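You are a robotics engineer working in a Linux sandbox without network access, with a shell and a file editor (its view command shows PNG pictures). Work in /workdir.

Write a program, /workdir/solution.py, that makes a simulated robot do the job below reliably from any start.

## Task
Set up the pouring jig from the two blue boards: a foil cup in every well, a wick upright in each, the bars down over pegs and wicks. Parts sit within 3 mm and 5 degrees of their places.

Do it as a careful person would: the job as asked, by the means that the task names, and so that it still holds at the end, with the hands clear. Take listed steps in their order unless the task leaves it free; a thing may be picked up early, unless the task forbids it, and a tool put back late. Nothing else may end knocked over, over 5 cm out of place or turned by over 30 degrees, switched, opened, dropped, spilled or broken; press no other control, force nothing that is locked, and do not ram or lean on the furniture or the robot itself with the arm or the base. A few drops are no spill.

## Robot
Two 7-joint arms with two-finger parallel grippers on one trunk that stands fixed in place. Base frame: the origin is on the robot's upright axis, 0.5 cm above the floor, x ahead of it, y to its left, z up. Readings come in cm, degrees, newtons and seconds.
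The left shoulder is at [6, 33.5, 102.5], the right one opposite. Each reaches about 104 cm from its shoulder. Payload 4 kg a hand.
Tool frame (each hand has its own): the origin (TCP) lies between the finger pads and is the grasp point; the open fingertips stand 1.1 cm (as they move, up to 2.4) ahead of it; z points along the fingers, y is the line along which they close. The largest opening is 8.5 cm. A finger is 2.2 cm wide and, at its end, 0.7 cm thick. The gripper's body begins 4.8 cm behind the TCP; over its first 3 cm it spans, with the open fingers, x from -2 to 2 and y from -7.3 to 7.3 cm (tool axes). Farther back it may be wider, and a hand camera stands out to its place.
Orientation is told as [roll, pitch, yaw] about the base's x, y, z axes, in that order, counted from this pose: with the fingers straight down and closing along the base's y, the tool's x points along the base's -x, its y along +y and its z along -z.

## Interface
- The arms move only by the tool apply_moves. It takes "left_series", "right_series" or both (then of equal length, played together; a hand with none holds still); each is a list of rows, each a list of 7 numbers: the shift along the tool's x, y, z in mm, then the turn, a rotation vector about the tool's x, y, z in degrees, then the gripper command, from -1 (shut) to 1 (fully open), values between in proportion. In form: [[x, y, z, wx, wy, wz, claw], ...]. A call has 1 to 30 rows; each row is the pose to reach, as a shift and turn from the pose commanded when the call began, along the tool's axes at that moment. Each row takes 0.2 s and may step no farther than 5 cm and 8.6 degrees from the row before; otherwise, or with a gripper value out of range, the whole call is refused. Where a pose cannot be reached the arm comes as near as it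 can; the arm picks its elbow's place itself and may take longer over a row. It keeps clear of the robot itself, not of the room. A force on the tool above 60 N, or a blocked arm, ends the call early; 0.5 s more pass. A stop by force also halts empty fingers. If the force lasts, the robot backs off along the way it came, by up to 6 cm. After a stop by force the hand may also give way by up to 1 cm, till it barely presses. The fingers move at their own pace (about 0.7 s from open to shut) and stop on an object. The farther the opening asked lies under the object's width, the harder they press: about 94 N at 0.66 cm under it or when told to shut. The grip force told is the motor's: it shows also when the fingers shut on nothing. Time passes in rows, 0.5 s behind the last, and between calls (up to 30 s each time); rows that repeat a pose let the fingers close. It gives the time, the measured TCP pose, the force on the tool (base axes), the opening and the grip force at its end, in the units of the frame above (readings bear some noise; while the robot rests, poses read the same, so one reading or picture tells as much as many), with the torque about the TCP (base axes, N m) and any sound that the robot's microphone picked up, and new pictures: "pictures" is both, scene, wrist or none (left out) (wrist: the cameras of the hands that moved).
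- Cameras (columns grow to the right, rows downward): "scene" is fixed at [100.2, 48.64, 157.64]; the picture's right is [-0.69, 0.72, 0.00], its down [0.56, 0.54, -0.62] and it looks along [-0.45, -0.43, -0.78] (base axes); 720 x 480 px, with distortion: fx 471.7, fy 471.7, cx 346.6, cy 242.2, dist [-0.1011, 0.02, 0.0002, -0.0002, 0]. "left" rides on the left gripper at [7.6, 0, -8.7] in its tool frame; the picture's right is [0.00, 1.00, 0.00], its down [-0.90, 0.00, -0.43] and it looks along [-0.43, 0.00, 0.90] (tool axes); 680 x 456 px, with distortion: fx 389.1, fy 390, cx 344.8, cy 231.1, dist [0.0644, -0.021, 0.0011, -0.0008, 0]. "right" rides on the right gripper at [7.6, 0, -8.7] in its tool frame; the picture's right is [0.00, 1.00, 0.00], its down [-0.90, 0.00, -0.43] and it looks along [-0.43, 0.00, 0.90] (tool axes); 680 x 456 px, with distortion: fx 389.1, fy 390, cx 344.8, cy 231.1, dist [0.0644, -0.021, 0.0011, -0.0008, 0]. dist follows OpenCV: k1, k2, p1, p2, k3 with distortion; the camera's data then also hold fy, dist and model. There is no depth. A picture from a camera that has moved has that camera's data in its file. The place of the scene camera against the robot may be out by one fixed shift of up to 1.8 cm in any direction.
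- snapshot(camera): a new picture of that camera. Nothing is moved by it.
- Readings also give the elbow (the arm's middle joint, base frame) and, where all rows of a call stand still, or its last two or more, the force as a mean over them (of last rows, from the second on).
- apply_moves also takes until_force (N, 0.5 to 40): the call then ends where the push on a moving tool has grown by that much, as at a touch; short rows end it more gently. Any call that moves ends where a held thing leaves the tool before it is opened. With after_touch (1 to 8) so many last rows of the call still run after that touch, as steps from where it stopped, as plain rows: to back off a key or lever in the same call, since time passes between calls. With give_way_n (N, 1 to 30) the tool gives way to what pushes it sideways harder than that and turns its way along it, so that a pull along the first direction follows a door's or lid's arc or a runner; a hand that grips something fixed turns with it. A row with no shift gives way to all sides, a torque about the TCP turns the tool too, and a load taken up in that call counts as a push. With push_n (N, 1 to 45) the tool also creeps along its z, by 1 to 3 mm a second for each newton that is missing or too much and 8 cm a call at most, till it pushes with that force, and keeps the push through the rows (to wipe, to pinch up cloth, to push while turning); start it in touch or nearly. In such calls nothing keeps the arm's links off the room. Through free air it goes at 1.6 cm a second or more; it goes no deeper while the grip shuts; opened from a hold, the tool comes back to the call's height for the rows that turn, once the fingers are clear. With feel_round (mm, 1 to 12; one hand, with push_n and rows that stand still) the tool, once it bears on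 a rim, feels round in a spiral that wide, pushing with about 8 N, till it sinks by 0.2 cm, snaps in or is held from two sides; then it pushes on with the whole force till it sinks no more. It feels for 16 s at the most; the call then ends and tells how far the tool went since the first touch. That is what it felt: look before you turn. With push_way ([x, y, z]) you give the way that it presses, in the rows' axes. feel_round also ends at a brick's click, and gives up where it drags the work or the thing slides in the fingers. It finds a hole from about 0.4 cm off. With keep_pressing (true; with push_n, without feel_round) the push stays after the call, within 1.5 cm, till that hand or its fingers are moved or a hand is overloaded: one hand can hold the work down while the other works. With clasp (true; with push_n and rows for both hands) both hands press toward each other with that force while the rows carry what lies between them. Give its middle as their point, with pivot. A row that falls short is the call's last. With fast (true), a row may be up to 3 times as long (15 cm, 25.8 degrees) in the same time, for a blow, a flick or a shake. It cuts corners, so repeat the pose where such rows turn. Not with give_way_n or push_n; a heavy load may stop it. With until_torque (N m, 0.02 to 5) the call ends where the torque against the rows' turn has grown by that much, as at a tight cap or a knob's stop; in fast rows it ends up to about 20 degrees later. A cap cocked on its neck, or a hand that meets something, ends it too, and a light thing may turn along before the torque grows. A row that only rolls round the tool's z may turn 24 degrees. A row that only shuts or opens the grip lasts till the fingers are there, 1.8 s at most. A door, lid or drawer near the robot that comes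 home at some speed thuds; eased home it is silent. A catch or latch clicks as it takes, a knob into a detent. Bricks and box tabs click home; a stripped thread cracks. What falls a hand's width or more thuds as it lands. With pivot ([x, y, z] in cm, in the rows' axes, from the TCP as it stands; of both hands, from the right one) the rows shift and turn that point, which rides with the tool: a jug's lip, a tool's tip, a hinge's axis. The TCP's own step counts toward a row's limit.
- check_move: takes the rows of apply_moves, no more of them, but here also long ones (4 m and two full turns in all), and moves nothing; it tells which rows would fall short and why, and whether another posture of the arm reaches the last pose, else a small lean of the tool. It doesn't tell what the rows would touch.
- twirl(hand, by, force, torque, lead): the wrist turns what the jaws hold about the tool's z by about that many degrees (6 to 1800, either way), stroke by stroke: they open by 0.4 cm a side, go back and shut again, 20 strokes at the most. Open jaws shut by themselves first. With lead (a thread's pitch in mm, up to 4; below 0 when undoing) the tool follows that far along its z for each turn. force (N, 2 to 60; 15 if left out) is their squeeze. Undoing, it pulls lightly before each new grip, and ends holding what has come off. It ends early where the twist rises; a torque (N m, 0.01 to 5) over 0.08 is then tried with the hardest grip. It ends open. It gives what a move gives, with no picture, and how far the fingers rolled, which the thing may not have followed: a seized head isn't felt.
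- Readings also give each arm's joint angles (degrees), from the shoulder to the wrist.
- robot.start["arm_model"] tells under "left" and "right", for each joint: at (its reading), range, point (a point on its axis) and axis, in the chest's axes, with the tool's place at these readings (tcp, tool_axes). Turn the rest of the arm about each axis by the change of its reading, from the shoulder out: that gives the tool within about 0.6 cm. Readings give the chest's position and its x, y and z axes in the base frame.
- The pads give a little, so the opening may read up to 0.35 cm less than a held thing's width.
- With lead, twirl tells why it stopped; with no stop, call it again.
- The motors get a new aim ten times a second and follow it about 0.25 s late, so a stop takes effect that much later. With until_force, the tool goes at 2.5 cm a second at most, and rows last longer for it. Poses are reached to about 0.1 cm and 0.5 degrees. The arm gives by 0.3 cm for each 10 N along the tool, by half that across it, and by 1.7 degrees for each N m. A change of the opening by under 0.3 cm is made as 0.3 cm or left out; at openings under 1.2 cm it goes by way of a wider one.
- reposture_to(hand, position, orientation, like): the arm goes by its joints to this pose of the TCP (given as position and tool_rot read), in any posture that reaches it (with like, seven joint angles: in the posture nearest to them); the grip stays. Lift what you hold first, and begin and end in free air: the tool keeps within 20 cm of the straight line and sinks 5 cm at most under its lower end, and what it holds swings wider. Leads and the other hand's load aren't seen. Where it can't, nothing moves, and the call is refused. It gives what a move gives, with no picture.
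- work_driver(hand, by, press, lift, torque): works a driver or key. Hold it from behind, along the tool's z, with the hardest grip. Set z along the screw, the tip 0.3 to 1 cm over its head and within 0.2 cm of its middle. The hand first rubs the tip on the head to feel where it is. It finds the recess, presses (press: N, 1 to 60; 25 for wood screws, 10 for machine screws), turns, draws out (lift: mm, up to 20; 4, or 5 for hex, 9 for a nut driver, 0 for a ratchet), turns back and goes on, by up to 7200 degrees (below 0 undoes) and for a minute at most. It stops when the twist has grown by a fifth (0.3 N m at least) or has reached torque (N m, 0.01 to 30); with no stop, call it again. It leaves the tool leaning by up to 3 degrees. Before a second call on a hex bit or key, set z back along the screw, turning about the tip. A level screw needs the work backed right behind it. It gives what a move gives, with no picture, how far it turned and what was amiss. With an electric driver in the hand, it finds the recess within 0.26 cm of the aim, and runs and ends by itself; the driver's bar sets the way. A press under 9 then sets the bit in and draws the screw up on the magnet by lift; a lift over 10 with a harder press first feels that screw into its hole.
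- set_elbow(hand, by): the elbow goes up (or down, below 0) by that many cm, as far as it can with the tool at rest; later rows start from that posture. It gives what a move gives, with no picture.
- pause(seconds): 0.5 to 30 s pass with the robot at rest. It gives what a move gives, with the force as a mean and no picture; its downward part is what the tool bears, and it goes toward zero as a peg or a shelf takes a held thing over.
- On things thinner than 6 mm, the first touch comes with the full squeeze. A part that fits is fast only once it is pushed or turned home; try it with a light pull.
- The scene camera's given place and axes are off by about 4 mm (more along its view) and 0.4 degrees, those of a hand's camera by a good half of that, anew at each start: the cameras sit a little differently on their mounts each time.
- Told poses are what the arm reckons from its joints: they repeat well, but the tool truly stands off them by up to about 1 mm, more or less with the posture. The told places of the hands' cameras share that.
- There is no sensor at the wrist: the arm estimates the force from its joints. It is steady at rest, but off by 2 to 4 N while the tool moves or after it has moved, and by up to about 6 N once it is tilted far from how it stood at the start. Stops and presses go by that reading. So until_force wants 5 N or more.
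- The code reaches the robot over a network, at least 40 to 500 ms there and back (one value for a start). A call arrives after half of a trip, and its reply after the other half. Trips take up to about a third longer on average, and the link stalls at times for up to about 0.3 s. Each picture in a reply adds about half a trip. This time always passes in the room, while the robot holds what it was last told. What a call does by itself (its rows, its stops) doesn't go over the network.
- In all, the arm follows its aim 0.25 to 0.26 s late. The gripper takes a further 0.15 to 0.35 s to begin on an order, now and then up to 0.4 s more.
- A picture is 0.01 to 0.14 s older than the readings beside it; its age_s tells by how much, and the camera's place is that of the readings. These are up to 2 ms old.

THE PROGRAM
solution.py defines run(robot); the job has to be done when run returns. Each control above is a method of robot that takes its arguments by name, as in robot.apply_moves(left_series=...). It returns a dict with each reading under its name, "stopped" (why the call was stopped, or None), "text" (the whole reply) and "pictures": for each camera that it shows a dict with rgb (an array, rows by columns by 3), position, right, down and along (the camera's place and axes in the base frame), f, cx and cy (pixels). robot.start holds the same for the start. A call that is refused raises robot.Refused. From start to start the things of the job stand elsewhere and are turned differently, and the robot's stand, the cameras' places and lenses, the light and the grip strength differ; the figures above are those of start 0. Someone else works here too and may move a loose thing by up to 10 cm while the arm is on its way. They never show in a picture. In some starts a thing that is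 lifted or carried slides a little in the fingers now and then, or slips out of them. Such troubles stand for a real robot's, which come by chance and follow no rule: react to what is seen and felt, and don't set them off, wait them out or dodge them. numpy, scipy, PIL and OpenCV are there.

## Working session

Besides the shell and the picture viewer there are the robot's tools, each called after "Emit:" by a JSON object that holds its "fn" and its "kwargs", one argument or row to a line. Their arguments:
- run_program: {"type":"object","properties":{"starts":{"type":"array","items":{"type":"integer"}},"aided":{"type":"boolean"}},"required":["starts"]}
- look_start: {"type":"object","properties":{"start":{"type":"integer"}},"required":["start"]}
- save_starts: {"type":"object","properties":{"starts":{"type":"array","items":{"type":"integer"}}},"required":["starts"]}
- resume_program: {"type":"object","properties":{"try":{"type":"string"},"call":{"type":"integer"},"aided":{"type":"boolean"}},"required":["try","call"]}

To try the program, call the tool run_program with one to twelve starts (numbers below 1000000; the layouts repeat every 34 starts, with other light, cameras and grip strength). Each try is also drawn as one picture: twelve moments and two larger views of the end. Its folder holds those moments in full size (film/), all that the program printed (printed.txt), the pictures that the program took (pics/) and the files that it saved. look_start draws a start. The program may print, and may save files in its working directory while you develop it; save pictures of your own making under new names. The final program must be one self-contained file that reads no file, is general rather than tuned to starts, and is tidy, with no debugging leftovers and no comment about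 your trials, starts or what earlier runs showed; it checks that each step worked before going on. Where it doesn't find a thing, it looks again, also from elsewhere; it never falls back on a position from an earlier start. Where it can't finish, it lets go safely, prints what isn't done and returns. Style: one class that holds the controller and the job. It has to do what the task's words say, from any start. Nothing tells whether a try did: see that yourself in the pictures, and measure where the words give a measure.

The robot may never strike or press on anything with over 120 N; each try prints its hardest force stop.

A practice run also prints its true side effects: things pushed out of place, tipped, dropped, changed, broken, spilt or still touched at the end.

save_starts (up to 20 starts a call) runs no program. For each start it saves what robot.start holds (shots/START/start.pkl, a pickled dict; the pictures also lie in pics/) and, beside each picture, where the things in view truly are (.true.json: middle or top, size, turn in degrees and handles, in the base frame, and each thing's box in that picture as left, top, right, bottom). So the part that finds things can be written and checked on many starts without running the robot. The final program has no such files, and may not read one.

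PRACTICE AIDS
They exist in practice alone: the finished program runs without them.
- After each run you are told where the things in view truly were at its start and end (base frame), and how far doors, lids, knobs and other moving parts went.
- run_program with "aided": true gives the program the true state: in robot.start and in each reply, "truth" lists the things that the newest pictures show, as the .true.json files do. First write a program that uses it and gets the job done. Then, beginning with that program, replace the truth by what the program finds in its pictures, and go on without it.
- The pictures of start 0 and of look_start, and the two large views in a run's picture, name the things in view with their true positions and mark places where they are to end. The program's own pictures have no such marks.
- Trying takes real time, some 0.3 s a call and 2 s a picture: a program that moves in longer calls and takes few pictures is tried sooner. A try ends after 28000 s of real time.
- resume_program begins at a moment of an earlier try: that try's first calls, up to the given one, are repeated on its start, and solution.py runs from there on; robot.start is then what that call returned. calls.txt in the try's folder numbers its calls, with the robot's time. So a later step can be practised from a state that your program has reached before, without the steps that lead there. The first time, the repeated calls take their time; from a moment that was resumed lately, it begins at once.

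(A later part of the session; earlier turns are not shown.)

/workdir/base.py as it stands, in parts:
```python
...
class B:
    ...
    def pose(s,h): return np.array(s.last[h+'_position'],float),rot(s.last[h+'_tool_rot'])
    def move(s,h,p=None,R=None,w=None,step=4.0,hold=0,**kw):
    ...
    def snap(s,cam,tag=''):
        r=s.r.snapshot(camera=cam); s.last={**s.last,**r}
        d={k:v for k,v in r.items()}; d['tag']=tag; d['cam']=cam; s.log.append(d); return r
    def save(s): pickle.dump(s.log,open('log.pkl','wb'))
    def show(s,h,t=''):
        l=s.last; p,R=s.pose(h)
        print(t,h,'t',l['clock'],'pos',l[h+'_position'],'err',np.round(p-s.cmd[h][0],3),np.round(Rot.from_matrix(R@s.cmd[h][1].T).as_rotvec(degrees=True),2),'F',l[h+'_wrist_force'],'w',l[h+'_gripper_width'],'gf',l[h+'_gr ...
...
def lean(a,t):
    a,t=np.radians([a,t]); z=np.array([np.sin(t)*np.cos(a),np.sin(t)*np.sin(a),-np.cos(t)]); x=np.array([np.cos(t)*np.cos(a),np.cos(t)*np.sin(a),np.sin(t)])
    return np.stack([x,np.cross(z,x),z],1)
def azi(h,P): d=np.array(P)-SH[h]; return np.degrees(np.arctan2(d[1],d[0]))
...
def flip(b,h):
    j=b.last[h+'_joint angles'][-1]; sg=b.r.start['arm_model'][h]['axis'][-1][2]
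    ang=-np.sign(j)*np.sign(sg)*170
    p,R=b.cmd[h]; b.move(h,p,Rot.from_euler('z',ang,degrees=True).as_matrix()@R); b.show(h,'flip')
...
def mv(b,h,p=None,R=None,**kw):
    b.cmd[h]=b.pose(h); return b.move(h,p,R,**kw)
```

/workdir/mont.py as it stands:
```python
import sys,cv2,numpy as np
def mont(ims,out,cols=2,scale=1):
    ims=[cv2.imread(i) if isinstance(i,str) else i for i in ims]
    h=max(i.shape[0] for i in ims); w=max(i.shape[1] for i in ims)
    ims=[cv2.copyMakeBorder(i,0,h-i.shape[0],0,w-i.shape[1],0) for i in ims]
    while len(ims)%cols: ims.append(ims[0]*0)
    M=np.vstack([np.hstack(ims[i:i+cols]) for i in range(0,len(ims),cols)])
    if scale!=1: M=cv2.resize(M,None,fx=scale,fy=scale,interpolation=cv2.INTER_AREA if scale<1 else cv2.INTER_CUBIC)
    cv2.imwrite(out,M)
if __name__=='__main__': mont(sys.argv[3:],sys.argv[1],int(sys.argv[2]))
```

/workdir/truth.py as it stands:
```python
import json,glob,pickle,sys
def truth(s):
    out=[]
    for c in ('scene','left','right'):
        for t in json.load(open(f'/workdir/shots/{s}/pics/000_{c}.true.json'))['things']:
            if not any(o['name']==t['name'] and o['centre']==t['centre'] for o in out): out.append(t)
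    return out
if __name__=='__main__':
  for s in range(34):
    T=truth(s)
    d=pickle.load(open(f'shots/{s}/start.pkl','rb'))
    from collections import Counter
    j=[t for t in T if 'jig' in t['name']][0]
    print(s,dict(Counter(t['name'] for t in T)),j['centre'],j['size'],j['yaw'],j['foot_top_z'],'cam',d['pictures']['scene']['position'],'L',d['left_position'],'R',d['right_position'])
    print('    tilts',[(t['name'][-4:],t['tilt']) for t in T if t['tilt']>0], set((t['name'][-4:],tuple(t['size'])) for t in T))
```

```bash
cd /workdir; cat runs/007_start0/printed.txt | cut -c1-150
```

```text
flip left t 6.9 pos [45.03, 40.01, 105.03] err [0.03 0.01 0.03] [-0.18  0.13  0.  ] F [-0.3, 1.0, 0.7] w 8.52 gf 0.0 J [-23.4, 13.6, -16.6, 90.8, 3.9,
---- cup [62.7 37.6 77.1] 4.8 3.7
STOP stopped in row 1 (left hand): the held thing left the tool; the commanded pose is now the measured one
0 4.84 2.2 3.76 0.2 3.76 0.0 None
1 4.84 1.2 3.76 0.0 3.76 0.1 None
2 4.84 1.2 3.68 0.0 3.64 0.0 None
3 4.84 1.2 3.76 0.1 3.76 0.1 None
4 4.84 1.2 3.76 0.1 3.76 0.0 None
5 4.84 1.2 3.76 0.1 3.76 0.4 None
6 4.84 1.4 3.64 0.0 3.68 0.0 None
7 4.88 1.2 3.68 0.3 3.64 0.0 None
8 4.88 1.1 3.64 0.1 3.68 0.2 None
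9 4.84 1.2 3.76 0.5 3.76 0.1 None
10 4.84 1.2 3.76 0.1 3.76 0.1 None
11 4.84 1.1 3.76 0.1 3.76 0.4 None
---- cup [62.4 24.  77.1] 4.2 3.7
0 4.24 1.0 3.64 33.4 3.72 0.8 None
1 4.2 1.1 3.72 0.2 3.72 0.0 None
2 4.2 1.2 3.72 0.0 3.72 0.1 None
3 4.2 1.2 3.72 0.0 3.72 0.1 None
4 4.24 0.9 3.72 0.1 3.72 0.0 None
5 4.24 1.0 3.72 0.0 3.72 0.0 None
6 4.24 1.2 3.72 0.0 3.72 0.1 None
7 4.24 1.1 3.72 0.0 3.72 0.1 None
8 4.24 1.2 3.76 0.0 3.72 0.0 None
9 4.24 1.0 3.76 0.1 3.72 0.2 None
10 4.24 1.1 3.76 0.1 3.76 0.2 None
11 4.24 1.2 3.76 0.0 3.76 0.1 None
---- cup [69.3 37.5 77.1] 4.8 3.6
0 4.84 1.2 3.72 14.3 3.72 14.1 None
STOP stopped in row 1 (left hand): the held thing left the tool; the commanded pose is now the measured one
1 4.88 2.2 3.96 0.6 3.64 0.1 None
2 4.84 1.2 3.64 0.1 3.64 0.1 None
3 4.84 1.2 3.64 0.1 3.64 0.3 None
4 4.84 1.1 3.64 0.1 3.64 0.1 None
5 4.84 1.2 3.64 0.1 3.64 0.4 None
6 4.84 1.2 3.64 0.0 3.64 0.1 None
7 4.84 1.3 3.64 0.0 3.64 0.1 None
8 4.84 1.2 3.64 0.0 3.64 0.0 None
9 4.84 1.2 3.64 0.0 3.68 0.1 None
10 4.88 1.2 3.68 0.2 3.64 0.0 None
11 4.84 1.2 3.56 0.0 3.56 0.0 None
---- cup [69.1 30.7 77.1] 4.2 3.6
0 4.16 1.2 3.76 11.4 3.76 11.2 None
1 4.2 1.2 3.76 10.1 3.76 10.0 None
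2 4.2 1.0 3.76 9.7 3.76 9.9 None
3 4.2 1.2 3.76 9.4 3.76 9.2 None
4 4.2 1.3 3.76 9.4 3.76 9.3 None
5 4.2 1.0 3.76 9.0 3.76 9.0 None
6 4.2 1.2 3.76 8.9 3.76 9.5 None
7 4.2 1.0 3.76 9.8 3.76 8.9 None
8 4.2 1.2 3.76 9.1 3.76 8.7 None
9 4.2 1.2 3.76 9.0 3.76 9.7 None
10 4.2 1.2 3.76 9.1 3.76 8.0 None
11 4.2 1.0 3.76 8.6 3.76 8.8 None
---- cup [71.1 20.7 77.1] 4.8 3.75
0 4.8 1.1 3.8 0.0 3.8 0.1 None
1 4.8 1.0 3.8 0.1 3.8 0.2 None
2 4.8 1.2 3.8 0.0 3.8 0.0 None
3 4.8 1.2 3.8 0.0 3.8 0.4 None
4 4.8 0.9 3.8 0.1 3.8 0.0 None
5 4.8 1.2 3.72 1.0 3.72 1.0 None
6 4.84 1.2 3.76 1.3 3.76 1.1 None
7 4.84 1.1 3.76 0.1 3.76 0.4 None
8 4.84 1.0 3.76 0.0 3.76 0.0 None
9 4.84 1.2 3.76 0.1 3.76 0.2 None
10 4.84 1.2 3.76 0.6 3.76 0.1 None
11 4.88 1.2 3.76 0.0 3.76 0.9 None
---- cup [78.1 36.8 77.1] 4.2 3.75
0 4.28 1.2 3.76 0.4 3.76 0.6 None
1 4.24 1.2 3.76 0.1 3.76 0.1 None
2 4.16 1.2 3.76 0.0 3.76 0.1 None
3 4.28 1.0 3.76 0.4 3.76 0.1 None
4 4.28 1.2 3.76 0.0 3.76 0.1 None
5 4.24 0.9 3.76 0.1 3.76 0.0 None
6 4.24 1.0 3.76 0.6 3.76 0.3 None
7 4.24 1.2 3.76 0.0 3.76 0.0 None
8 4.24 1.1 3.76 0.7 3.76 0.0 None
9 4.24 1.0 3.76 0.1 3.76 0.2 None
10 4.24 1.2 3.76 0.1 3.76 0.1 None
11 4.16 1.1 3.76 0.1 3.76 0.1 None
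---- cup [78.3 24.4 77.1] 4.8 3.5
0 4.76 1.2 3.64 11.0 3.64 11.5 None
1 4.8 1.1 3.64 9.8 3.64 9.4 None
2 4.8 1.0 3.64 9.6 3.64 10.0 None
3 4.8 1.2 3.64 9.0 3.64 9.6 None
4 4.8 1.1 3.64 9.3 3.64 9.5 None
5 4.8 1.2 3.64 9.6 3.64 10.2 None
6 4.8 1.2 3.64 9.3 3.64 9.0 None
7 4.8 1.1 3.64 9.3 3.64 9.4 None
8 4.8 1.2 3.64 9.5 3.64 9.3 None
9 4.8 1.2 3.64 9.5 3.64 9.4 None
10 4.8 1.1 3.64 9.7 3.64 9.7 None
11 4.8 1.2 3.64 9.1 3.64 9.5 None
```

```bash
cd /workdir; cat base.py > solution.py; cat >> solution.py <<'E'
def run(robot):
    b=B(robot); h='left'
    b.move('left',[45,40,105]); flip(b,'left')
    T=[t for t in robot.start['truth'] if 'cup' in t['name'] and t['tilt']==0]
    def rd(t):
        r=b.last; print(t,r['clock'],r[h+'_gripper_width'],r[h+'_grip_force'],r[h+'_wrist_force'])
    for t,(mode,tl,w) in zip(T,(('in',0,1.7),('in',0,1.85),('in',20,1.7),('wall',20,0.0),('wall',20,0.3),('wall',25,0.15),('in',25,1.5))):
        c=np.array(t['centre']); R=lean(azi(h,c),tl)
        print('---- cup',c,mode,tl,w)
        if mode=='wall':
            tip=c+[0,0,0.1]+R[:,1]*1.75; w0=1.5
        else:
            tip=c+[0,0,0.0]+np.array([R[0,2],R[1,2],0])*0.35; w0=0.6
        p=tip-R[:,2]*2.42
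        mv(b,h,p+[0,0,5],R,w=w0); mv(b,h,p,R)
        for k in range(3):
            b.move(h,w=w0); rd('free')
            b.move(h,w=w); rd('grip')
        mv(b,h,p+[0,0,3],R); rd('lift'); b.snap(h,'held'); print([(t['centre'],t['tilt']) for t in b.last['truth'] if np.linalg.norm(np.array(t['centre'])-c)<4.5])
        mv(b,h,p,R); b.move(h,w=w0)
        mv(b,h,p+[0,0,5],R)
    mv(b,h,[45,40,100])
    h='right'; flip(b,h)
    c=np.array([69.96,-26.63,78.0]); R=lean(-3.8,20); p=c-R[:,2]*2.42
    mv(b,h,p+[0,0,5],R,w=2.6); mv(b,h,p,R)
    for w in (1.9,1.8,1.75,1.7,1.7,1.65,1.6,1.6,1.5,1.4,1.2,1.0,0):
        b.move(h,w=2.6); b.move(h,w=w); rd('bar %.2f'%w); b.last=robot.pause(seconds=0.5); rd('   ')
    mv(b,h,p+[0,0,15],R); b.snap(h,'bar'); rd('lift')
    mv(b,h,[55,-10,100],lean(0,0)); b.snap(h,'bar')
    # look from below with the left hand
    Rl=lean(-60,95); al=Rl@np.array([-0.43,0,0.9027]); Rl=Rl@np.diag([-1,-1,1]); al=Rl@np.array([-0.43,0,0.9027])
    b.snap('scene','bar')
    b.save()
E
```

```text
(no output)
```

Emit:
{"fn": "run_program", "kwargs": {
  "starts": [0],
  "aided": true
}}

```text
start 0: the program ran to its end; ended at 164 s after 141 calls; force stops 0; side effects: tl cup4 broken; tl cup6 broken; picture: runs/008_start0/film.png
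truly, at the start (base frame, cm): pouring jig middle [70.5, 4.2, 78.2], turned -91.0 degrees; pleated foil cup middle [62.7, 37.6, 77.1], turned -91.0 degrees; pleated foil cup middle [59.2, 32.0, 76.9], turned -25.0 degrees; pleated foil cup middle [62.4, 24.0, 77.1], turned -45.0 degrees; pleated foil cup middle [69.3, 37.5, 77.1], turned -22.0 degrees; pleated foil cup middle [69.1, 30.7, 77.1], turned 1.0 degrees; pleated foil cup middle [71.1, 20.7, 77.1], turned -86.0 degrees; pleated foil cup middle [78.1, 36.8, 77.1], turned -74.0 degrees; pleated foil cup middle [78.3, 24.4, 77.1], turned -55.0 degrees; long straight wick middle [59.6, -12.1, 77.2], turned 73.0 degrees; long straight wick middle [78.1, -11.0, 77.2], turned 36.0 degrees; long straight wick middle [68.6, -18.7, 78.0], turned -17.0 degrees; long straight wick middle [77.2, -16.3, 78.0], turned -43.0 degrees; long straight wick middle [76.8, -22.3, 78.0], turned -129.0 degrees; long straight wick middle [58.6, -30.5, 77.2], turned 9.0 degrees; long straight wick middle [59.2, -22.5, 77.2], turned 153.0 degrees
truly, at the end (base frame, cm): pouring jig middle [70.5, 4.2, 78.2], turned -91.0 degrees; pleated foil cup middle [63.1, 37.9, 77.1], turned -89.0 degrees; pleated foil cup middle [58.8, 32.4, 76.7], turned -19.0 degrees; pleated foil cup middle [62.5, 24.3, 77.1], turned -42.0 degrees; pleated foil cup middle [69.4, 37.6, 77.0], turned -26.0 degrees; pleated foil cup middle [69.0, 31.5, 76.3], turned -2.0 degrees; pleated foil cup middle [69.4, 19.1, 76.3], turned -1.0 degrees; pleated foil cup middle [78.0, 37.5, 76.3], turned -9.0 degrees; pleated foil cup middle [77.9, 24.4, 77.1], turned -50.0 degrees; long straight wick middle [59.6, -12.1, 77.2], turned 73.0 degrees; long straight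 wick middle [78.1, -11.0, 77.2], turned 36.0 degrees; long straight wick middle [68.6, -18.7, 78.0], turned -17.0 degrees; long straight wick middle [77.2, -16.3, 78.0], turned -43.0 degrees; long straight wick middle [76.8, -22.3, 78.0], turned -129.0 degrees; long straight wick middle [58.6, -30.5, 77.2], turned 9.0 degrees; long straight wick middle [59.2, -22.5, 77.2], turned 153.0 degrees
0, -1.1]
grip 53.4 0.4 90.0 [0.4, 1.0, -1.0]
free 54.6 1.48 0.0 [0.5, 0.9, -1.1]
grip 56.0 0.36 88.9 [0.4, 0.9, -1.1]
free 57.4 1.48 0.1 [0.4, 1.0, -1.0]
grip 58.9 0.32 87.8 [0.4, 1.0, -1.1]
lift 59.7 0.32 88.4 [0.7, 1.0, 0.5]
[([68.8, 30.5, 80.1], 3)]
---- cup [71.1 20.7 77.1] wall 20 0.3
free 66.0 1.48 0.2 [1.1, 0.8, 0.8]
grip 67.2 0.4 0.4 [1.2, 1.3, 0.7]
free 68.3 1.48 0.0 [1.2, 1.6, 0.5]
grip 69.5 0.2 0.1 [1.2, 1.6, 0.5]
free 70.7 1.48 0.1 [1.0, 1.4, 1.1]
grip 71.9 0.2 0.0 [0.9, 2.1, 0.3]
lift 72.7 0.2 0.0 [1.4, 1.4, 0.2]
[([70.4, 20.3, 76.8], 20)]
---- cup [78.1 36.8 77.1] wall 25 0.15
free 79.1 1.48 0.5 [1.1, 0.9, 0.8]
grip 80.7 0.4 89.2 [1.5, 0.5, 0.9]
free 81.9 1.48 0.1 [1.0, 1.5, -0.3]
grip 83.3 0.36 88.7 [1.0, 1.5, -0.3]
free 84.5 1.48 0.0 [1.0, 1.4, -0.3]
grip 85.8 0.4 88.7 [1.0, 1.5, -0.2]
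lift 86.6 0.36 88.4 [0.2, 2.1, 0.1]
[([77.8, 36.7, 80.3], 5)]
---- cup [78.3 24.4 77.1] in 25 1.5
free 92.6 0.56 0.1 [0.2, 0.4, 6.7]
grip 94.2 1.48 0.6 [1.5, 0.3, 3.2]
free 95.4 0.56 0.2 [1.5, 0.1, 2.9]
grip 96.5 1.48 0.1 [1.5, 0.8, 1.5]
free 97.7 0.52 0.1 [1.4, 0.6, 0.3]
grip 98.9 1.52 0.1 [1.2, 0.7, 0.4]
lift 99.7 1.52 0.1 [0.6, 1.1, -0.2]
[([77.8, 24.5, 79.0], 1)]
flip right t 110.5 pos [43.46, -15.0, 108.66] err [-0.03 -0.04  0.  ] [-0.08 -0.12 -0.  ] F [-0.9, -1.0, -0.8] w 8.52 gf 0.1 J [17.9, 14.7, -10.4, 82.3, 2.8, 83.2, -18.2]
bar 1.90 116.0 1.88 0.0 [2.5, -1.8, -1.0]
    117.0 1.88 0.5 [2.5, -1.8, -1.0]
bar 1.80 119.4 1.8 0.1 [2.5, -1.8, -1.0]
    120.5 1.8 0.6 [2.5, -1.9, -1.0]
bar 1.75 122.8 1.8 0.2 [2.5, -1.9, -1.0]
    123.9 1.8 0.0 [2.5, -1.8, -1.0]
bar 1.70 126.2 1.68 0.3 [2.2, -1.5, -0.5]
    127.3 1.68 1.3 [2.2, -1.6, -0.2]
bar 1.70 129.7 1.72 0.9 [1.8, -1.0, 1.8]
    130.8 1.72 0.2 [1.7, -1.1, 1.0]
bar 1.65 133.1 1.64 1.5 [3.4, -2.4, 3.6]
    134.2 1.64 0.6 [3.6, -2.5, 3.5]
bar 1.60 136.5 1.68 1.6 [3.6, -1.1, 3.5]
    137.6 1.68 2.2 [3.8, -0.9, 3.9]
bar 1.60 140.2 1.36 0.7 [2.3, 0.2, 3.6]
    141.2 1.68 1.0 [1.3, -0.3, 3.1]
bar 1.50 143.8 1.52 0.4 [1.3, -0.8, 4.2]
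    144.9 1.52 1.2 [1.3, -0.8, 4.1]
bar 1.40 147.4 1.36 0.0 [2.9, 1.1, 5.1]
    148.5 1.36 0.0 [2.8, 1.2, 5.1]
bar 1.20 150.9 1.2 1.0 [2.0, -1.2, 3.5]
    151.9 1.2 0.1 [2.0, -1.2, 3.5]
bar 1.00 154.3 0.96 0.1 [2.6, -0.7, 3.3]
    155.4 0.96 0.0 [2.3, -0.7, 3.3]
bar 0.00 158.5 0.0 84.2 [0.6, -1.7, 3.3]
    159.6 0.0 83.8 [0.7, -1.7, 3.4]
STOP stopped in row 3 (right hand): the held thing left the tool; the commanded pose is now the measured one
lift 160.6 0.0 74.0 [2.8, -0.3, 0.8]
```

```bash
cd /workdir; head -34 runs/008_start0/printed.txt | cut -c1-150; P=runs/008_start0/pics; F=($(ls $P/*.png | grep -v 000_)); python3 mont.py v/a.png 3 ${F[0]} ${F[1]} ${F[2]} ${F[3]} ${F[6]} ${F[7]}
```

```text
flip left t 6.9 pos [45.03, 40.01, 105.03] err [0.03 0.01 0.03] [-0.18  0.13  0.  ] F [-0.3, 1.0, 0.7] w 8.52 gf 0.0 J [-23.4, 13.6, -16.6, 90.8, 3.9,
---- cup [62.7 37.6 77.1] in 0 1.7
free 10.6 0.56 0.1 [0.5, 0.6, 0.9]
grip 12.0 1.76 0.0 [0.8, 0.7, 2.3]
free 13.8 0.6 0.0 [0.3, 0.2, 0.7]
grip 14.8 1.72 0.1 [0.4, 0.3, 2.2]
free 15.9 0.6 0.1 [0.6, -0.2, 0.5]
grip 17.1 1.72 0.2 [0.7, -0.4, 2.3]
lift 17.9 1.72 0.0 [0.5, 1.3, -0.9]
[([62.7, 37.5, 79.9], 0)]
---- cup [62.4 24.  77.1] in 0 1.85
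free 24.2 0.64 0.1 [0.5, 0.3, -0.1]
grip 25.4 1.84 0.1 [0.4, 0.1, 1.2]
free 26.4 0.68 0.1 [0.8, 0.2, -0.2]
grip 27.8 1.88 0.0 [1.1, 0.5, 2.0]
free 29.4 0.4 0.1 [0.6, 0.0, -0.7]
grip 31.1 1.76 0.1 [0.2, 0.1, 1.5]
lift 31.9 1.76 0.1 [0.7, 0.6, -0.3]
[([62.4, 24.0, 79.8], 0)]
---- cup [69.3 37.5 77.1] in 20 1.7
free 38.1 0.76 0.3 [0.3, 0.8, 7.1]
grip 40.1 1.72 0.0 [0.4, 1.5, 2.1]
free 41.3 0.68 0.1 [0.7, 1.4, 0.1]
grip 42.5 1.68 0.1 [1.2, 1.0, 2.1]
free 43.6 0.76 0.0 [0.9, 0.8, 1.6]
grip 45.0 1.64 0.1 [1.4, 0.8, 1.2]
lift 45.9 1.64 0.0 [1.6, 0.6, 0.7]
[([68.9, 37.5, 77.1], 0)]
---- cup [69.1 30.7 77.1] wall 20 0.0
free 52.0 1.52 0.1 [0.4, 1.0, -1.1]
grip 53.4 0.4 90.0 [0.4, 1.0, -1.0]
free 54.6 1.48 0.0 [0.5, 0.9, -1.1]
grip 56.0 0.36 88.9 [0.4, 0.9, -1.1]
free 57.4 1.48 0.1 [0.4, 1.0, -1.0]
```

View /workdir/v/a.png

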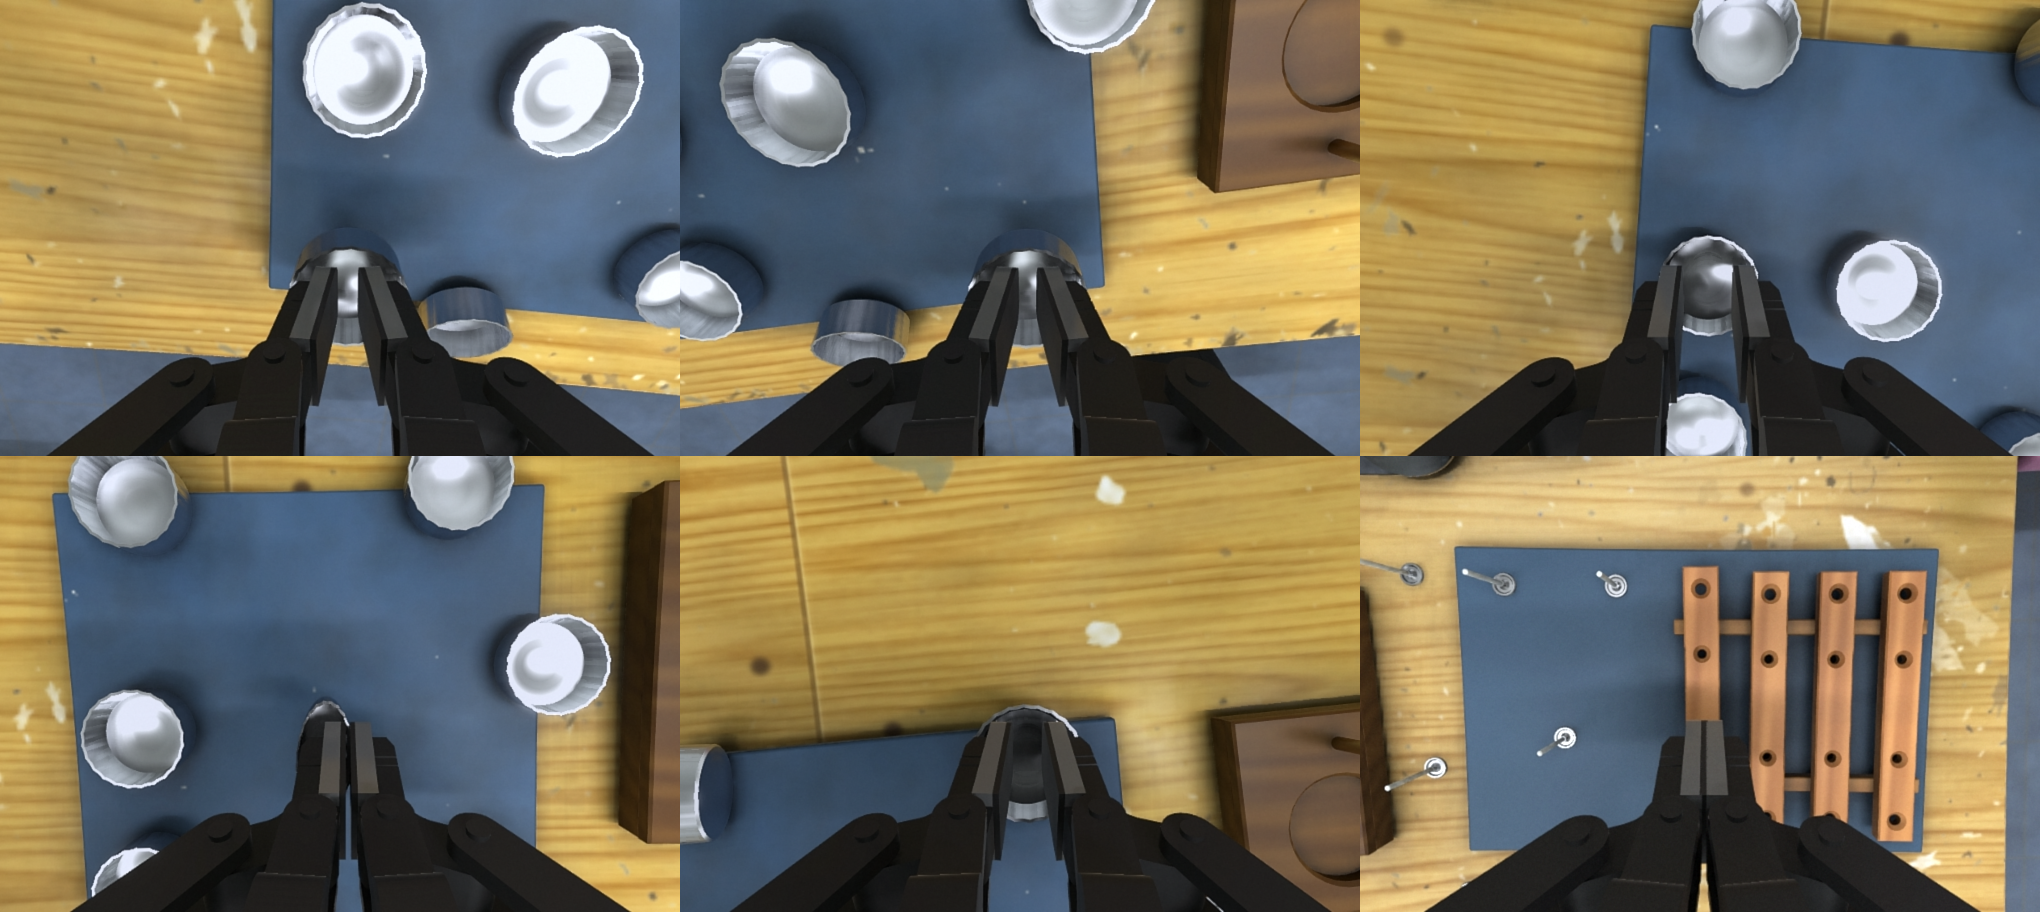

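```bash
cd /workdir; python3 -c "
from truth import *
for s in (7,26):
    for t in truth(s):
        if 'cup' not in t['name']: print(s,t)
"; sed -n 116,126p runs/008_start0/calls.txt; ls runs/008_start0/film
```

```text
7 {'name': 'pouring jig', 'centre': [74.7, 11.2, 79.6], 'size': [25.0, 14.2, 5.5], 'yaw': -86.0, 'tilt': 0, 'foot_top_z': [76.8, 82.3], 'box': [253, 218, 323, 309]}
7 {'name': 'long straight wick', 'centre': [65.1, -15.9, 77.2], 'size': [1.3, 1.2, 3.5], 'yaw': -84.0, 'tilt': 98, 'foot_top_z': [76.1, 78.3]}
7 {'name': 'long straight wick', 'centre': [66.7, -23.3, 78.6], 'size': [1.3, 1.2, 3.5], 'yaw': -44.0, 'tilt': 0, 'foot_top_z': [76.8, 80.3]}
7 {'name': 'long straight wick', 'centre': [71.9, -9.3, 79.4], 'size': [1.3, 1.2, 3.5], 'yaw': -44.0, 'tilt': 0, 'foot_top_z': [77.6, 81.1]}
7 {'name': 'long straight wick', 'centre': [71.8, -18.8, 79.4], 'size': [1.3, 1.2, 3.5], 'yaw': -79.0, 'tilt': 0, 'foot_top_z': [77.6, 81.1]}
7 {'name': 'long straight wick', 'centre': [71.0, -14.8, 79.4], 'size': [1.3, 1.2, 3.5], 'yaw': -176.0, 'tilt': 0, 'foot_top_z': [77.6, 81.1]}
7 {'name': 'wooden wick bar', 'centre': [77.1, -21.2, 78.9], 'size': [14.0, 1.8, 0.9], 'yaw': 6.0, 'tilt': 0, 'foot_top_z': [78.4, 79.3], 'box': [278, 161, 327, 168]}
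7 {'name': 'wooden wick bar', 'centre': [77.5, -24.5, 78.9], 'size': [14.0, 1.8, 0.9], 'yaw': 6.0, 'tilt': 0, 'foot_top_z': [78.4, 79.3], 'box': [279, 153, 327, 159]}
26 {'name': 'pouring jig', 'centre': [69.4, 7.7, 78.4], 'size': [25.0, 14.2, 5.5], 'yaw': -87.0, 'tilt': 0, 'foot_top_z': [75.7, 81.2], 'box': [270, 259, 394, 360]}
26 {'name': 'long straight wick', 'centre': [62.7, -9.4, 76.1], 'size': [1.3, 1.2, 3.5], 'yaw': 1.0, 'tilt': 98, 'foot_top_z': [75.2, 76.9]}
26 {'name': 'long straight wick', 'centre': [61.6, -15.6, 78.2], 'size': [1.3, 1.2, 3.5], 'yaw': 141.0, 'tilt': 0, 'foot_top_z': [76.5, 80.0]}
26 {'name': 'long straight wick', 'centre': [76.2, -16.8, 78.2], 'size': [1.3, 1.2, 3.5], 'yaw': -163.0, 'tilt': 0, 'foot_top_z': [76.5, 80.0], 'box': [244, 253, 249, 265]}
26 {'name': 'long straight wick', 'centre': [76.1, -12.4, 78.2], 'size': [1.3, 1.2, 3.5], 'yaw': -66.0, 'tilt': 0, 'foot_top_z': [76.5, 80.0], 'box': [254, 262, 259, 274]}
26 {'name': 'long straight wick', 'centre': [65.2, -9.6, 76.1], 'size': [1.3, 1.2, 3.5], 'yaw': 150.0, 'tilt': 98, 'foot_top_z': [75.0, 77.1]}
26 {'name': 'wooden wick bar', 'centre': [70.2, -25.2, 77.7], 'size': [14.0, 1.8, 0.9], 'yaw': 4.0, 'tilt': 0, 'foot_top_z': [77.3, 78.2], 'box': [224, 219, 271, 249]}
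26 {'name': 'wooden wick bar', 'centre': [70.4, -28.6, 77.7], 'size': [14.0, 1.8, 0.9], 'yaw': 4.0, 'tilt': 0, 'foot_top_z': [77.3, 78.2], 'box': [216, 214, 264, 242]}
116 135.4 s apply_moves
117 136.5 s apply_moves
118 137.6 s pause
119 138.8 s apply_moves
120 140.2 s apply_moves
121 141.2 s pause
122 142.4 s apply_moves
123 143.8 s apply_moves
124 144.9 s pause
125 146.1 s apply_moves
126 147.4 s apply_moves
00_0s.png
01_17s.png
02_28s.png
03_44s.png
04_55s.png
05_71s.png
06_81s.png
07_97s.png
08_110s.png
09_131s.png
10_147s.png
11_164s.png
```

View /workdir/runs/008_start0/film.png

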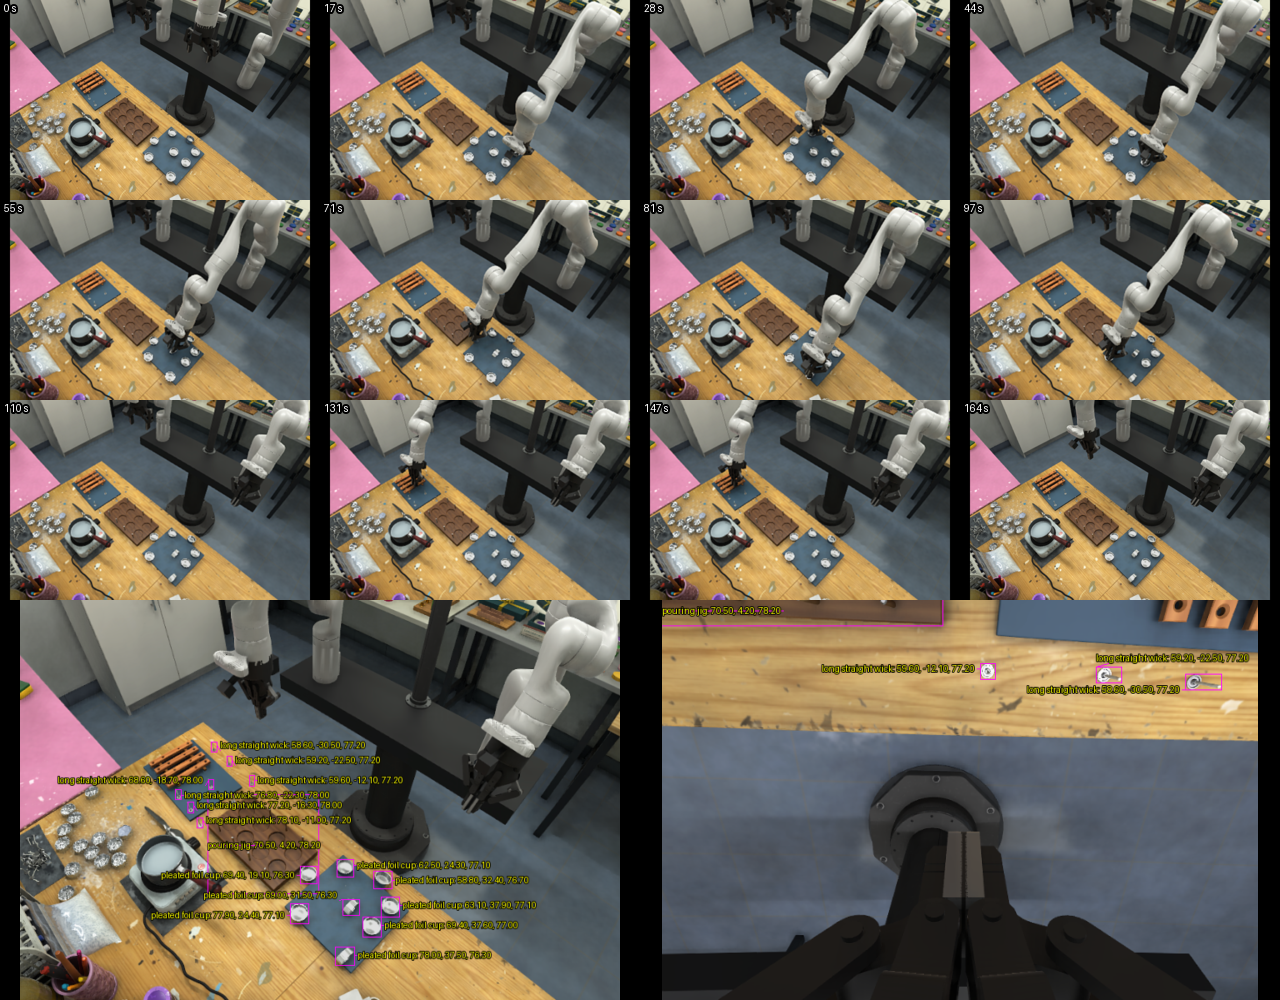

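```bash
cd /workdir; cat base.py > solution.py; cat >> solution.py <<'E'
def run(robot):
    b=B(robot); h='right'
    b.move('left',[45,40,105]); flip(b,'left'); flip(b,'right')
    def rd(t):
        r=b.last; print(t,r['clock'],r[h+'_gripper_width'],r[h+'_grip_force'],r[h+'_wrist_force'])
    for tl in (0,10,20,30,45):
        R=lean(15,tl); c=np.array([64,-17,76.3]); p=c-R[:,2]*2.42
        mv(b,h,p+[0,0,6],R,w=1.0); mv(b,h,p+[0,0,1.3],R); b.last=robot.pause(seconds=0.5); f0=np.array(b.last[h+'_wrist_force'])
        b.move(h,p-[0,0,0.5],step=0.1,until_force=6); 
        b.last=robot.pause(seconds=0.5); pp,RR=b.pose(h); print('touch',tl,np.round(pp+RR[:,2]*2.42,2),np.array(b.last[h+'_wrist_force'])-f0)
        for k in range(3):
            b.move(h,b.cmd[h][0]-[0,0,0.1]);b.last=robot.pause(seconds=0.5); pp,RR=b.pose(h); print('   ',tl,np.round(pp+RR[:,2]*2.42,2),np.array(b.last[h+'_wrist_force'])-f0)
        mv(b,h,p+[0,0,6],R)
    c=np.array([69.96,-26.63,77.45]); R=lean(-3.8,20); p=c-R[:,2]*2.42
    mv(b,h,p+[0,0,5],R,w=2.6); mv(b,h,p,R)
    for w in (1.8,1.75,1.7,1.7,1.65,1.6,1.5,1.4,1.2,1.0,0):
        b.move(h,w=2.6); b.move(h,w=w); rd('bar %.2f'%w)
    mv(b,h,p+[0,0,2],R); b.snap(h,'bar'); rd('lift')
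    mv(b,h,p+[0,0,15],R)
    mv(b,h,[55,-10,100],lean(30,30)); mv(b,h,[55,-2,102],lean(75,80)); b.show(h); b.snap(h,'bar')
    mv(b,'left',[55,12,100],lean(-75,60)); mv(b,'left',[56,7,97],lean(-85,95)); b.show('left'); b.snap('left','under')
    mv(b,'left',[55,25,100],lean(-45,30))
    mv(b,h,[55,-10,100],lean(30,30)); mv(b,h,p+[0,0,5],R); mv(b,h,p+[0,0,0.1],R); b.move(h,w=2.6); mv(b,h,p+[0,0,15],R)
    mv(b,h,[58,-2,100],lean(0,0),w=0)
    mv(b,'left',[58,12,96],lean(-75,70)); mv(b,'left',[58,3.5,96],lean(-90,100)); b.show('left'); b.snap('left','side')
    b.save()
E
```

```text
(no output)
```

Emit:
{"fn": "run_program", "kwargs": {
  "starts": [0],
  "aided": true
}}

```text
start 0: the program ran to its end; ended at 145 s after 106 calls; force stops 0; side effects: none; picture: runs/009_start0/film.png
truly, at the start (base frame, cm): pouring jig middle [70.5, 4.2, 78.2], turned -91.0 degrees; pleated foil cup middle [62.7, 37.6, 77.1], turned -91.0 degrees; pleated foil cup middle [59.2, 32.0, 76.9], turned -25.0 degrees; pleated foil cup middle [62.4, 24.0, 77.1], turned -45.0 degrees; pleated foil cup middle [69.3, 37.5, 77.1], turned -22.0 degrees; pleated foil cup middle [69.1, 30.7, 77.1], turned 1.0 degrees; pleated foil cup middle [71.1, 20.7, 77.1], turned -86.0 degrees; pleated foil cup middle [78.1, 36.8, 77.1], turned -74.0 degrees; pleated foil cup middle [78.3, 24.4, 77.1], turned -55.0 degrees; long straight wick middle [59.6, -12.1, 77.2], turned 73.0 degrees; long straight wick middle [78.1, -11.0, 77.2], turned 36.0 degrees; long straight wick middle [68.6, -18.7, 78.0], turned -17.0 degrees; long straight wick middle [77.2, -16.3, 78.0], turned -43.0 degrees; long straight wick middle [76.8, -22.3, 78.0], turned -129.0 degrees; long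 straight wick middle [58.6, -30.5, 77.2], turned 9.0 degrees; long straight wick middle [59.2, -22.5, 77.2], turned 153.0 degrees
truly, at the end (base frame, cm): pouring jig middle [70.5, 4.2, 78.2], turned -91.0 degrees; pleated foil cup middle [62.7, 37.6, 77.1], turned -91.0 degrees; pleated foil cup middle [59.2, 32.0, 76.9], turned -25.0 degrees; pleated foil cup middle [62.4, 24.0, 77.1], turned -45.0 degrees; pleated foil cup middle [69.3, 37.5, 77.1], turned -22.0 degrees; pleated foil cup middle [69.1, 30.7, 77.1], turned 1.0 degrees; pleated foil cup middle [71.1, 20.7, 77.1], turned -86.0 degrees; pleated foil cup middle [78.1, 36.8, 77.1], turned -74.0 degrees; pleated foil cup middle [78.3, 24.4, 77.1], turned -55.0 degrees; long straight wick middle [59.6, -12.1, 77.2], turned 73.0 degrees; long straight wick middle [78.1, -11.0, 77.2], turned 36.0 degrees; long straight wick middle [68.6, -18.7, 78.0], turned -17.0 degrees; long straight wick middle [77.2, -16.2, 78.0], turned -43.0 degrees; long straight wick middle [76.8, -22.2, 78.0], turned -129.0 degrees; long straight wick middle [58.6, -30.5, 77.2], turned 9.0 degrees; long straight wick middle [59.2, -22.5, 77.2], turned 153.0 degrees
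.9  1.8  4.7]
    0 [ 63.98 -16.97  76.28] [-2.6  1.5  6.3]
    0 [ 63.98 -16.97  76.28] [-3.2  1.3  7.8]
STOP stopped in row 16 (right hand): the force on the tool changed by as much as was asked; the commanded pose now lies on the row's line, as far along as the tool got
touch 10 [ 64.02 -16.94  76.45] [ 1.7 -1.8  2. ]
    10 [ 64.04 -16.93  76.45] [ 2.2 -1.7  4.3]
    10 [ 64.03 -16.93  76.45] [ 1.5 -2.   6. ]
    10 [ 64.03 -16.93  76.45] [ 0.9 -2.2  7.6]
STOP stopped in row 14 (right hand): the force on the tool changed by as much as was asked; the commanded pose now lies on the row's line, as far along as the tool got
touch 20 [ 64.02 -16.97  76.66] [1.6 2.1 1. ]
    20 [ 64.06 -16.98  76.64] [2.4 2.5 3.1]
    20 [ 64.03 -16.98  76.65] [3.2 2.2 4.1]
    20 [ 64.03 -16.98  76.64] [1.1 1.8 6.4]
STOP stopped in row 14 (right hand): the force on the tool changed by as much as was asked; the commanded pose now lies on the row's line, as far along as the tool got
touch 30 [ 64.02 -16.99  76.81] [-0.8  0.  -0.4]
    30 [ 64.04 -16.98  76.81] [-0.1 -0.6  1.6]
    30 [ 64.04 -16.98  76.81] [-1.2 -0.9  3.4]
    30 [ 64.04 -16.98  76.81] [-1.8 -1.2  4.9]
STOP stopped in row 9 (right hand): the force on the tool changed by as much as was asked; the commanded pose now lies on the row's line, as far along as the tool got
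touch 45 [ 64.07 -17.05  77.06] [-1.3  0.4  0.4]
    45 [ 64.09 -17.05  77.07] [-1.8  0.   3.2]
    45 [ 64.09 -17.04  77.06] [-2.9 -0.3  5. ]
    45 [ 64.1  -17.03  77.06] [-3.3 -0.5  6.5]
bar 1.80 90.4 1.84 0.1 [1.5, -0.1, 0.0]
bar 1.75 92.8 1.8 3.8 [1.5, -0.1, 0.0]
bar 1.70 95.1 1.8 7.5 [1.4, -0.2, -0.1]
bar 1.70 97.3 1.8 9.2 [1.4, -0.2, -0.1]
bar 1.65 99.6 1.8 23.4 [1.4, -0.2, 0.0]
bar 1.60 102.0 1.8 12.2 [1.5, -0.2, 0.0]
bar 1.50 104.3 1.8 31.7 [1.4, -0.2, 0.1]
bar 1.40 106.7 1.8 35.6 [1.4, -0.1, 0.0]
bar 1.20 109.8 1.8 54.9 [1.4, -0.1, 0.0]
bar 1.00 112.3 1.8 66.9 [1.4, -0.2, 0.0]
bar 0.00 114.9 1.8 93.8 [1.4, -0.2, 0.0]
lift 115.8 1.8 94.0 [1.2, -1.2, -0.2]
 right t 121.5 pos [55.09, -2.03, 102.04] err [ 0.09 -0.03  0.04] [0.11 0.02 0.4 ] F [2.5, -2.5, -0.2] w 1.8 gf 94.0 J [-40.8, 79.6, -86.1, 111.1, 14.8, 6.5, 67.7]
 left t 126.3 pos [55.95, 6.98, 96.94] err [-0.05 -0.02 -0.06] [-0.09 -0.07  0.2 ] F [-0.5, 1.2, -1.8] w 8.52 gf 0.1 J [-39.5, 80.8, -59.9, 98.4, -51.9, 46.0, 143.4]
 left t 144.6 pos [58.0, 3.57, 96.03] err [0.   0.07 0.03] [ 0.1  -0.07 -0.09] F [-0.3, 1.0, -2.3] w 8.52 gf 0.1 J [-32.0, 86.6, -60.3, 86.7, -47.1, 53.6, 138.4]
```

```bash
cd /workdir; head -28 runs/009_start0/printed.txt | cut -c1-100; P=runs/009_start0/pics; F=($(ls $P/*.png | grep -v 000_)); python3 mont.py v/a.png 2 ${F[@]}
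```

```text
flip left t 6.9 pos [45.03, 40.01, 105.03] err [0.03 0.01 0.03] [-0.18  0.13  0.  ] F [-0.3, 1.0, 0.
flip right t 11.8 pos [43.4, -14.94, 108.68] err [-0.09  0.02  0.02] [ 0.18  0.13 -0.1 ] F [0.1, -0.
STOP stopped in row 16 (right hand): the force on the tool changed by as much as was asked; the comm
touch 0 [ 63.97 -16.97  76.28] [-1.9  1.7  2.3]
    0 [ 63.98 -16.97  76.28] [-1.9  1.8  4.7]
    0 [ 63.98 -16.97  76.28] [-2.6  1.5  6.3]
    0 [ 63.98 -16.97  76.28] [-3.2  1.3  7.8]
STOP stopped in row 16 (right hand): the force on the tool changed by as much as was asked; the comm
touch 10 [ 64.02 -16.94  76.45] [ 1.7 -1.8  2. ]
    10 [ 64.04 -16.93  76.45] [ 2.2 -1.7  4.3]
    10 [ 64.03 -16.93  76.45] [ 1.5 -2.   6. ]
    10 [ 64.03 -16.93  76.45] [ 0.9 -2.2  7.6]
STOP stopped in row 14 (right hand): the force on the tool changed by as much as was asked; the comm
touch 20 [ 64.02 -16.97  76.66] [1.6 2.1 1. ]
    20 [ 64.06 -16.98  76.64] [2.4 2.5 3.1]
    20 [ 64.03 -16.98  76.65] [3.2 2.2 4.1]
    20 [ 64.03 -16.98  76.64] [1.1 1.8 6.4]
STOP stopped in row 14 (right hand): the force on the tool changed by as much as was asked; the comm
touch 30 [ 64.02 -16.99  76.81] [-0.8  0.  -0.4]
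    30 [ 64.04 -16.98  76.81] [-0.1 -0.6  1.6]
    30 [ 64.04 -16.98  76.81] [-1.2 -0.9  3.4]
    30 [ 64.04 -16.98  76.81] [-1.8 -1.2  4.9]
STOP stopped in row 9 (right hand): the force on the tool changed by as much as was asked; the comma
touch 45 [ 64.07 -17.05  77.06] [-1.3  0.4  0.4]
    45 [ 64.09 -17.05  77.07] [-1.8  0.   3.2]
    45 [ 64.09 -17.04  77.06] [-2.9 -0.3  5. ]
    45 [ 64.1  -17.03  77.06] [-3.3 -0.5  6.5]
bar 1.80 90.4 1.84 0.1 [1.5, -0.1, 0.0]
```

View /workdir/v/a.png

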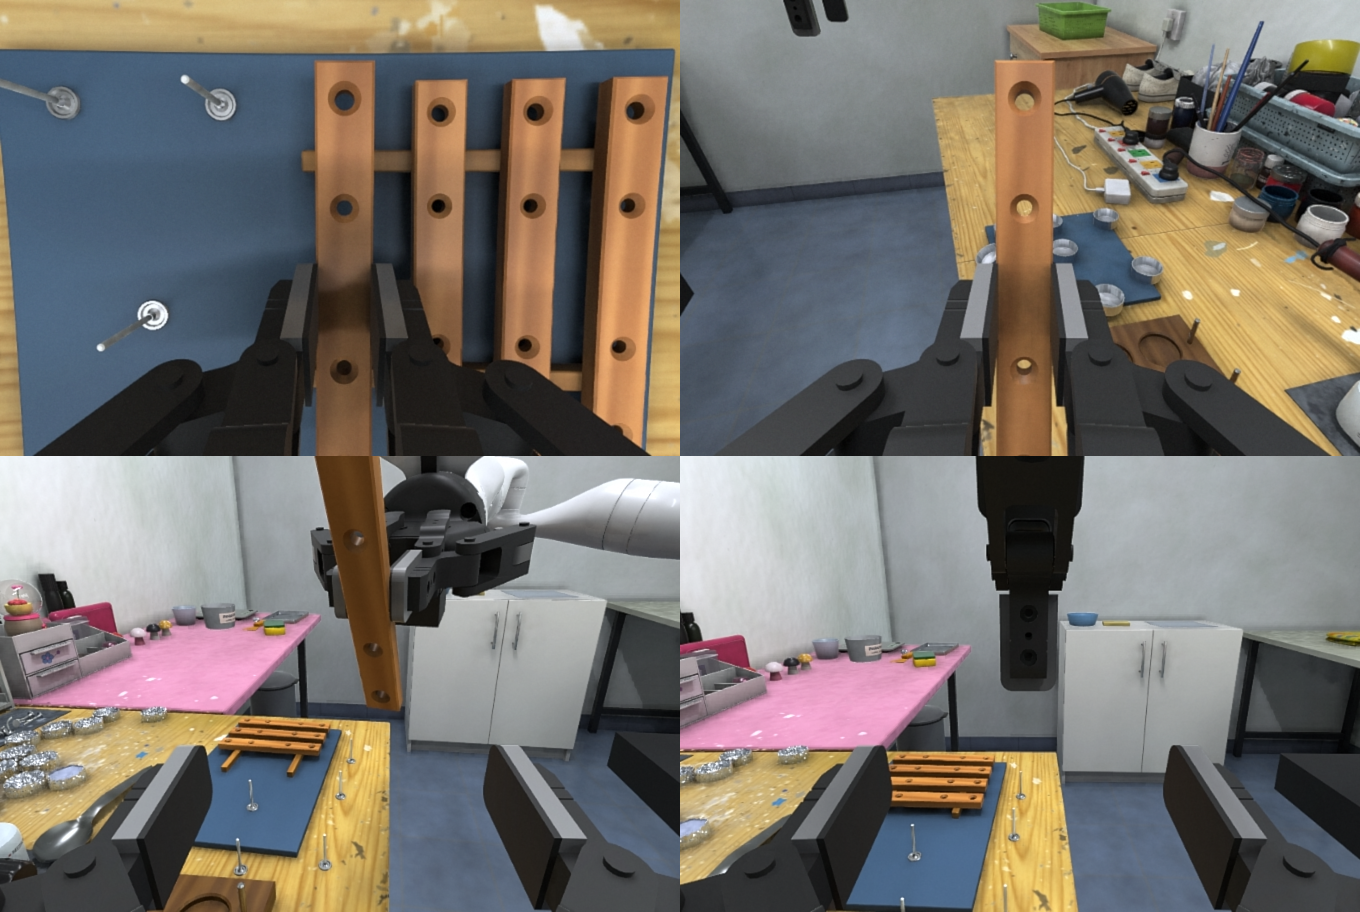

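```bash
cd /workdir; cat base.py > solution.py; cat >> solution.py <<'E'
def run(robot):
    b=B(robot); h='left'
    b.move('left',[45,40,105]); flip(b,'left')
    T=[t for t in robot.start['truth'] if 'cup' in t['name'] and t['tilt']==0]
    def rd(t):
        r=b.last; print(t,r['clock'],r[h+'_gripper_width'],r[h+'_grip_force'],r[h+'_wrist_force'])
    def tr(c,t):
        b.snap(h,'held'); print(t,[(np.round(np.array(t['centre'])-c,1),t['tilt']) for t in b.last['truth'] if np.linalg.norm((np.array(t['centre'])-c)[:2])<3])
    for t,(tl,w,depth) in zip(T,((10,1.75,0.9),(15,1.75,0.9),(20,1.7,0.8),(25,1.6,0.8),(15,2.0,0.9),(20,2.0,1.0),(25,1.9,1.0))):
        c=np.array(t['centre']); R=lean(azi(h,c),tl); s=np.radians(tl)
        print('---- cup',c,tl,w,depth)
        u=np.array([R[0,2],R[1,2],0]); u/=np.linalg.norm(u)
        # front: tip corner; back: edge at rim
        front=1.1*np.cos(s); back=-(1.1/np.cos(s)+depth*np.tan(s))
        tip=c+[0,0,0.8-depth]-u*(front+back)/2
        p=tip-R[:,2]*2.42
        b.move(h,p+[0,0,5],R,w=0.0); b.move(h,p,R,step=2); rd('in')
        b.move(h,w=w); rd('grip')
        b.move(h,p+[0,0,3],R); tr(c,'lift')
        b.move(h,p+[0,-12,3],R); b.move(h,p+[0,0,3],R); tr(c,'carried')
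        b.move(h,p+[0,0,0.1],R); rd('down'); b.move(h,w=0.0)
        b.move(h,p+[0,0,5],R); tr(c,'after')
    rng=np.random.default_rng(0)
    for gain in (1.0,0.6):
      for k in range(8):
        P=np.array([68,25,86])+rng.uniform(-4,4,3)*[1,1,0.2]; R=lean(azi(h,P),25)
        b.move(h,P+[0,0,2],R); e0=b.pose(h)[0]-P-[0,0,2]
        b.move(h,P,R,step=0.3); E=[e0]
        for i in range(4):
            e=b.pose(h)[0]-P; E.append(e); b.move(h,b.cmd[h][0]-gain*e)
        print(gain,*[np.round(e,2) for e in E])
    b.save()
E
```

```text
(no output)
```

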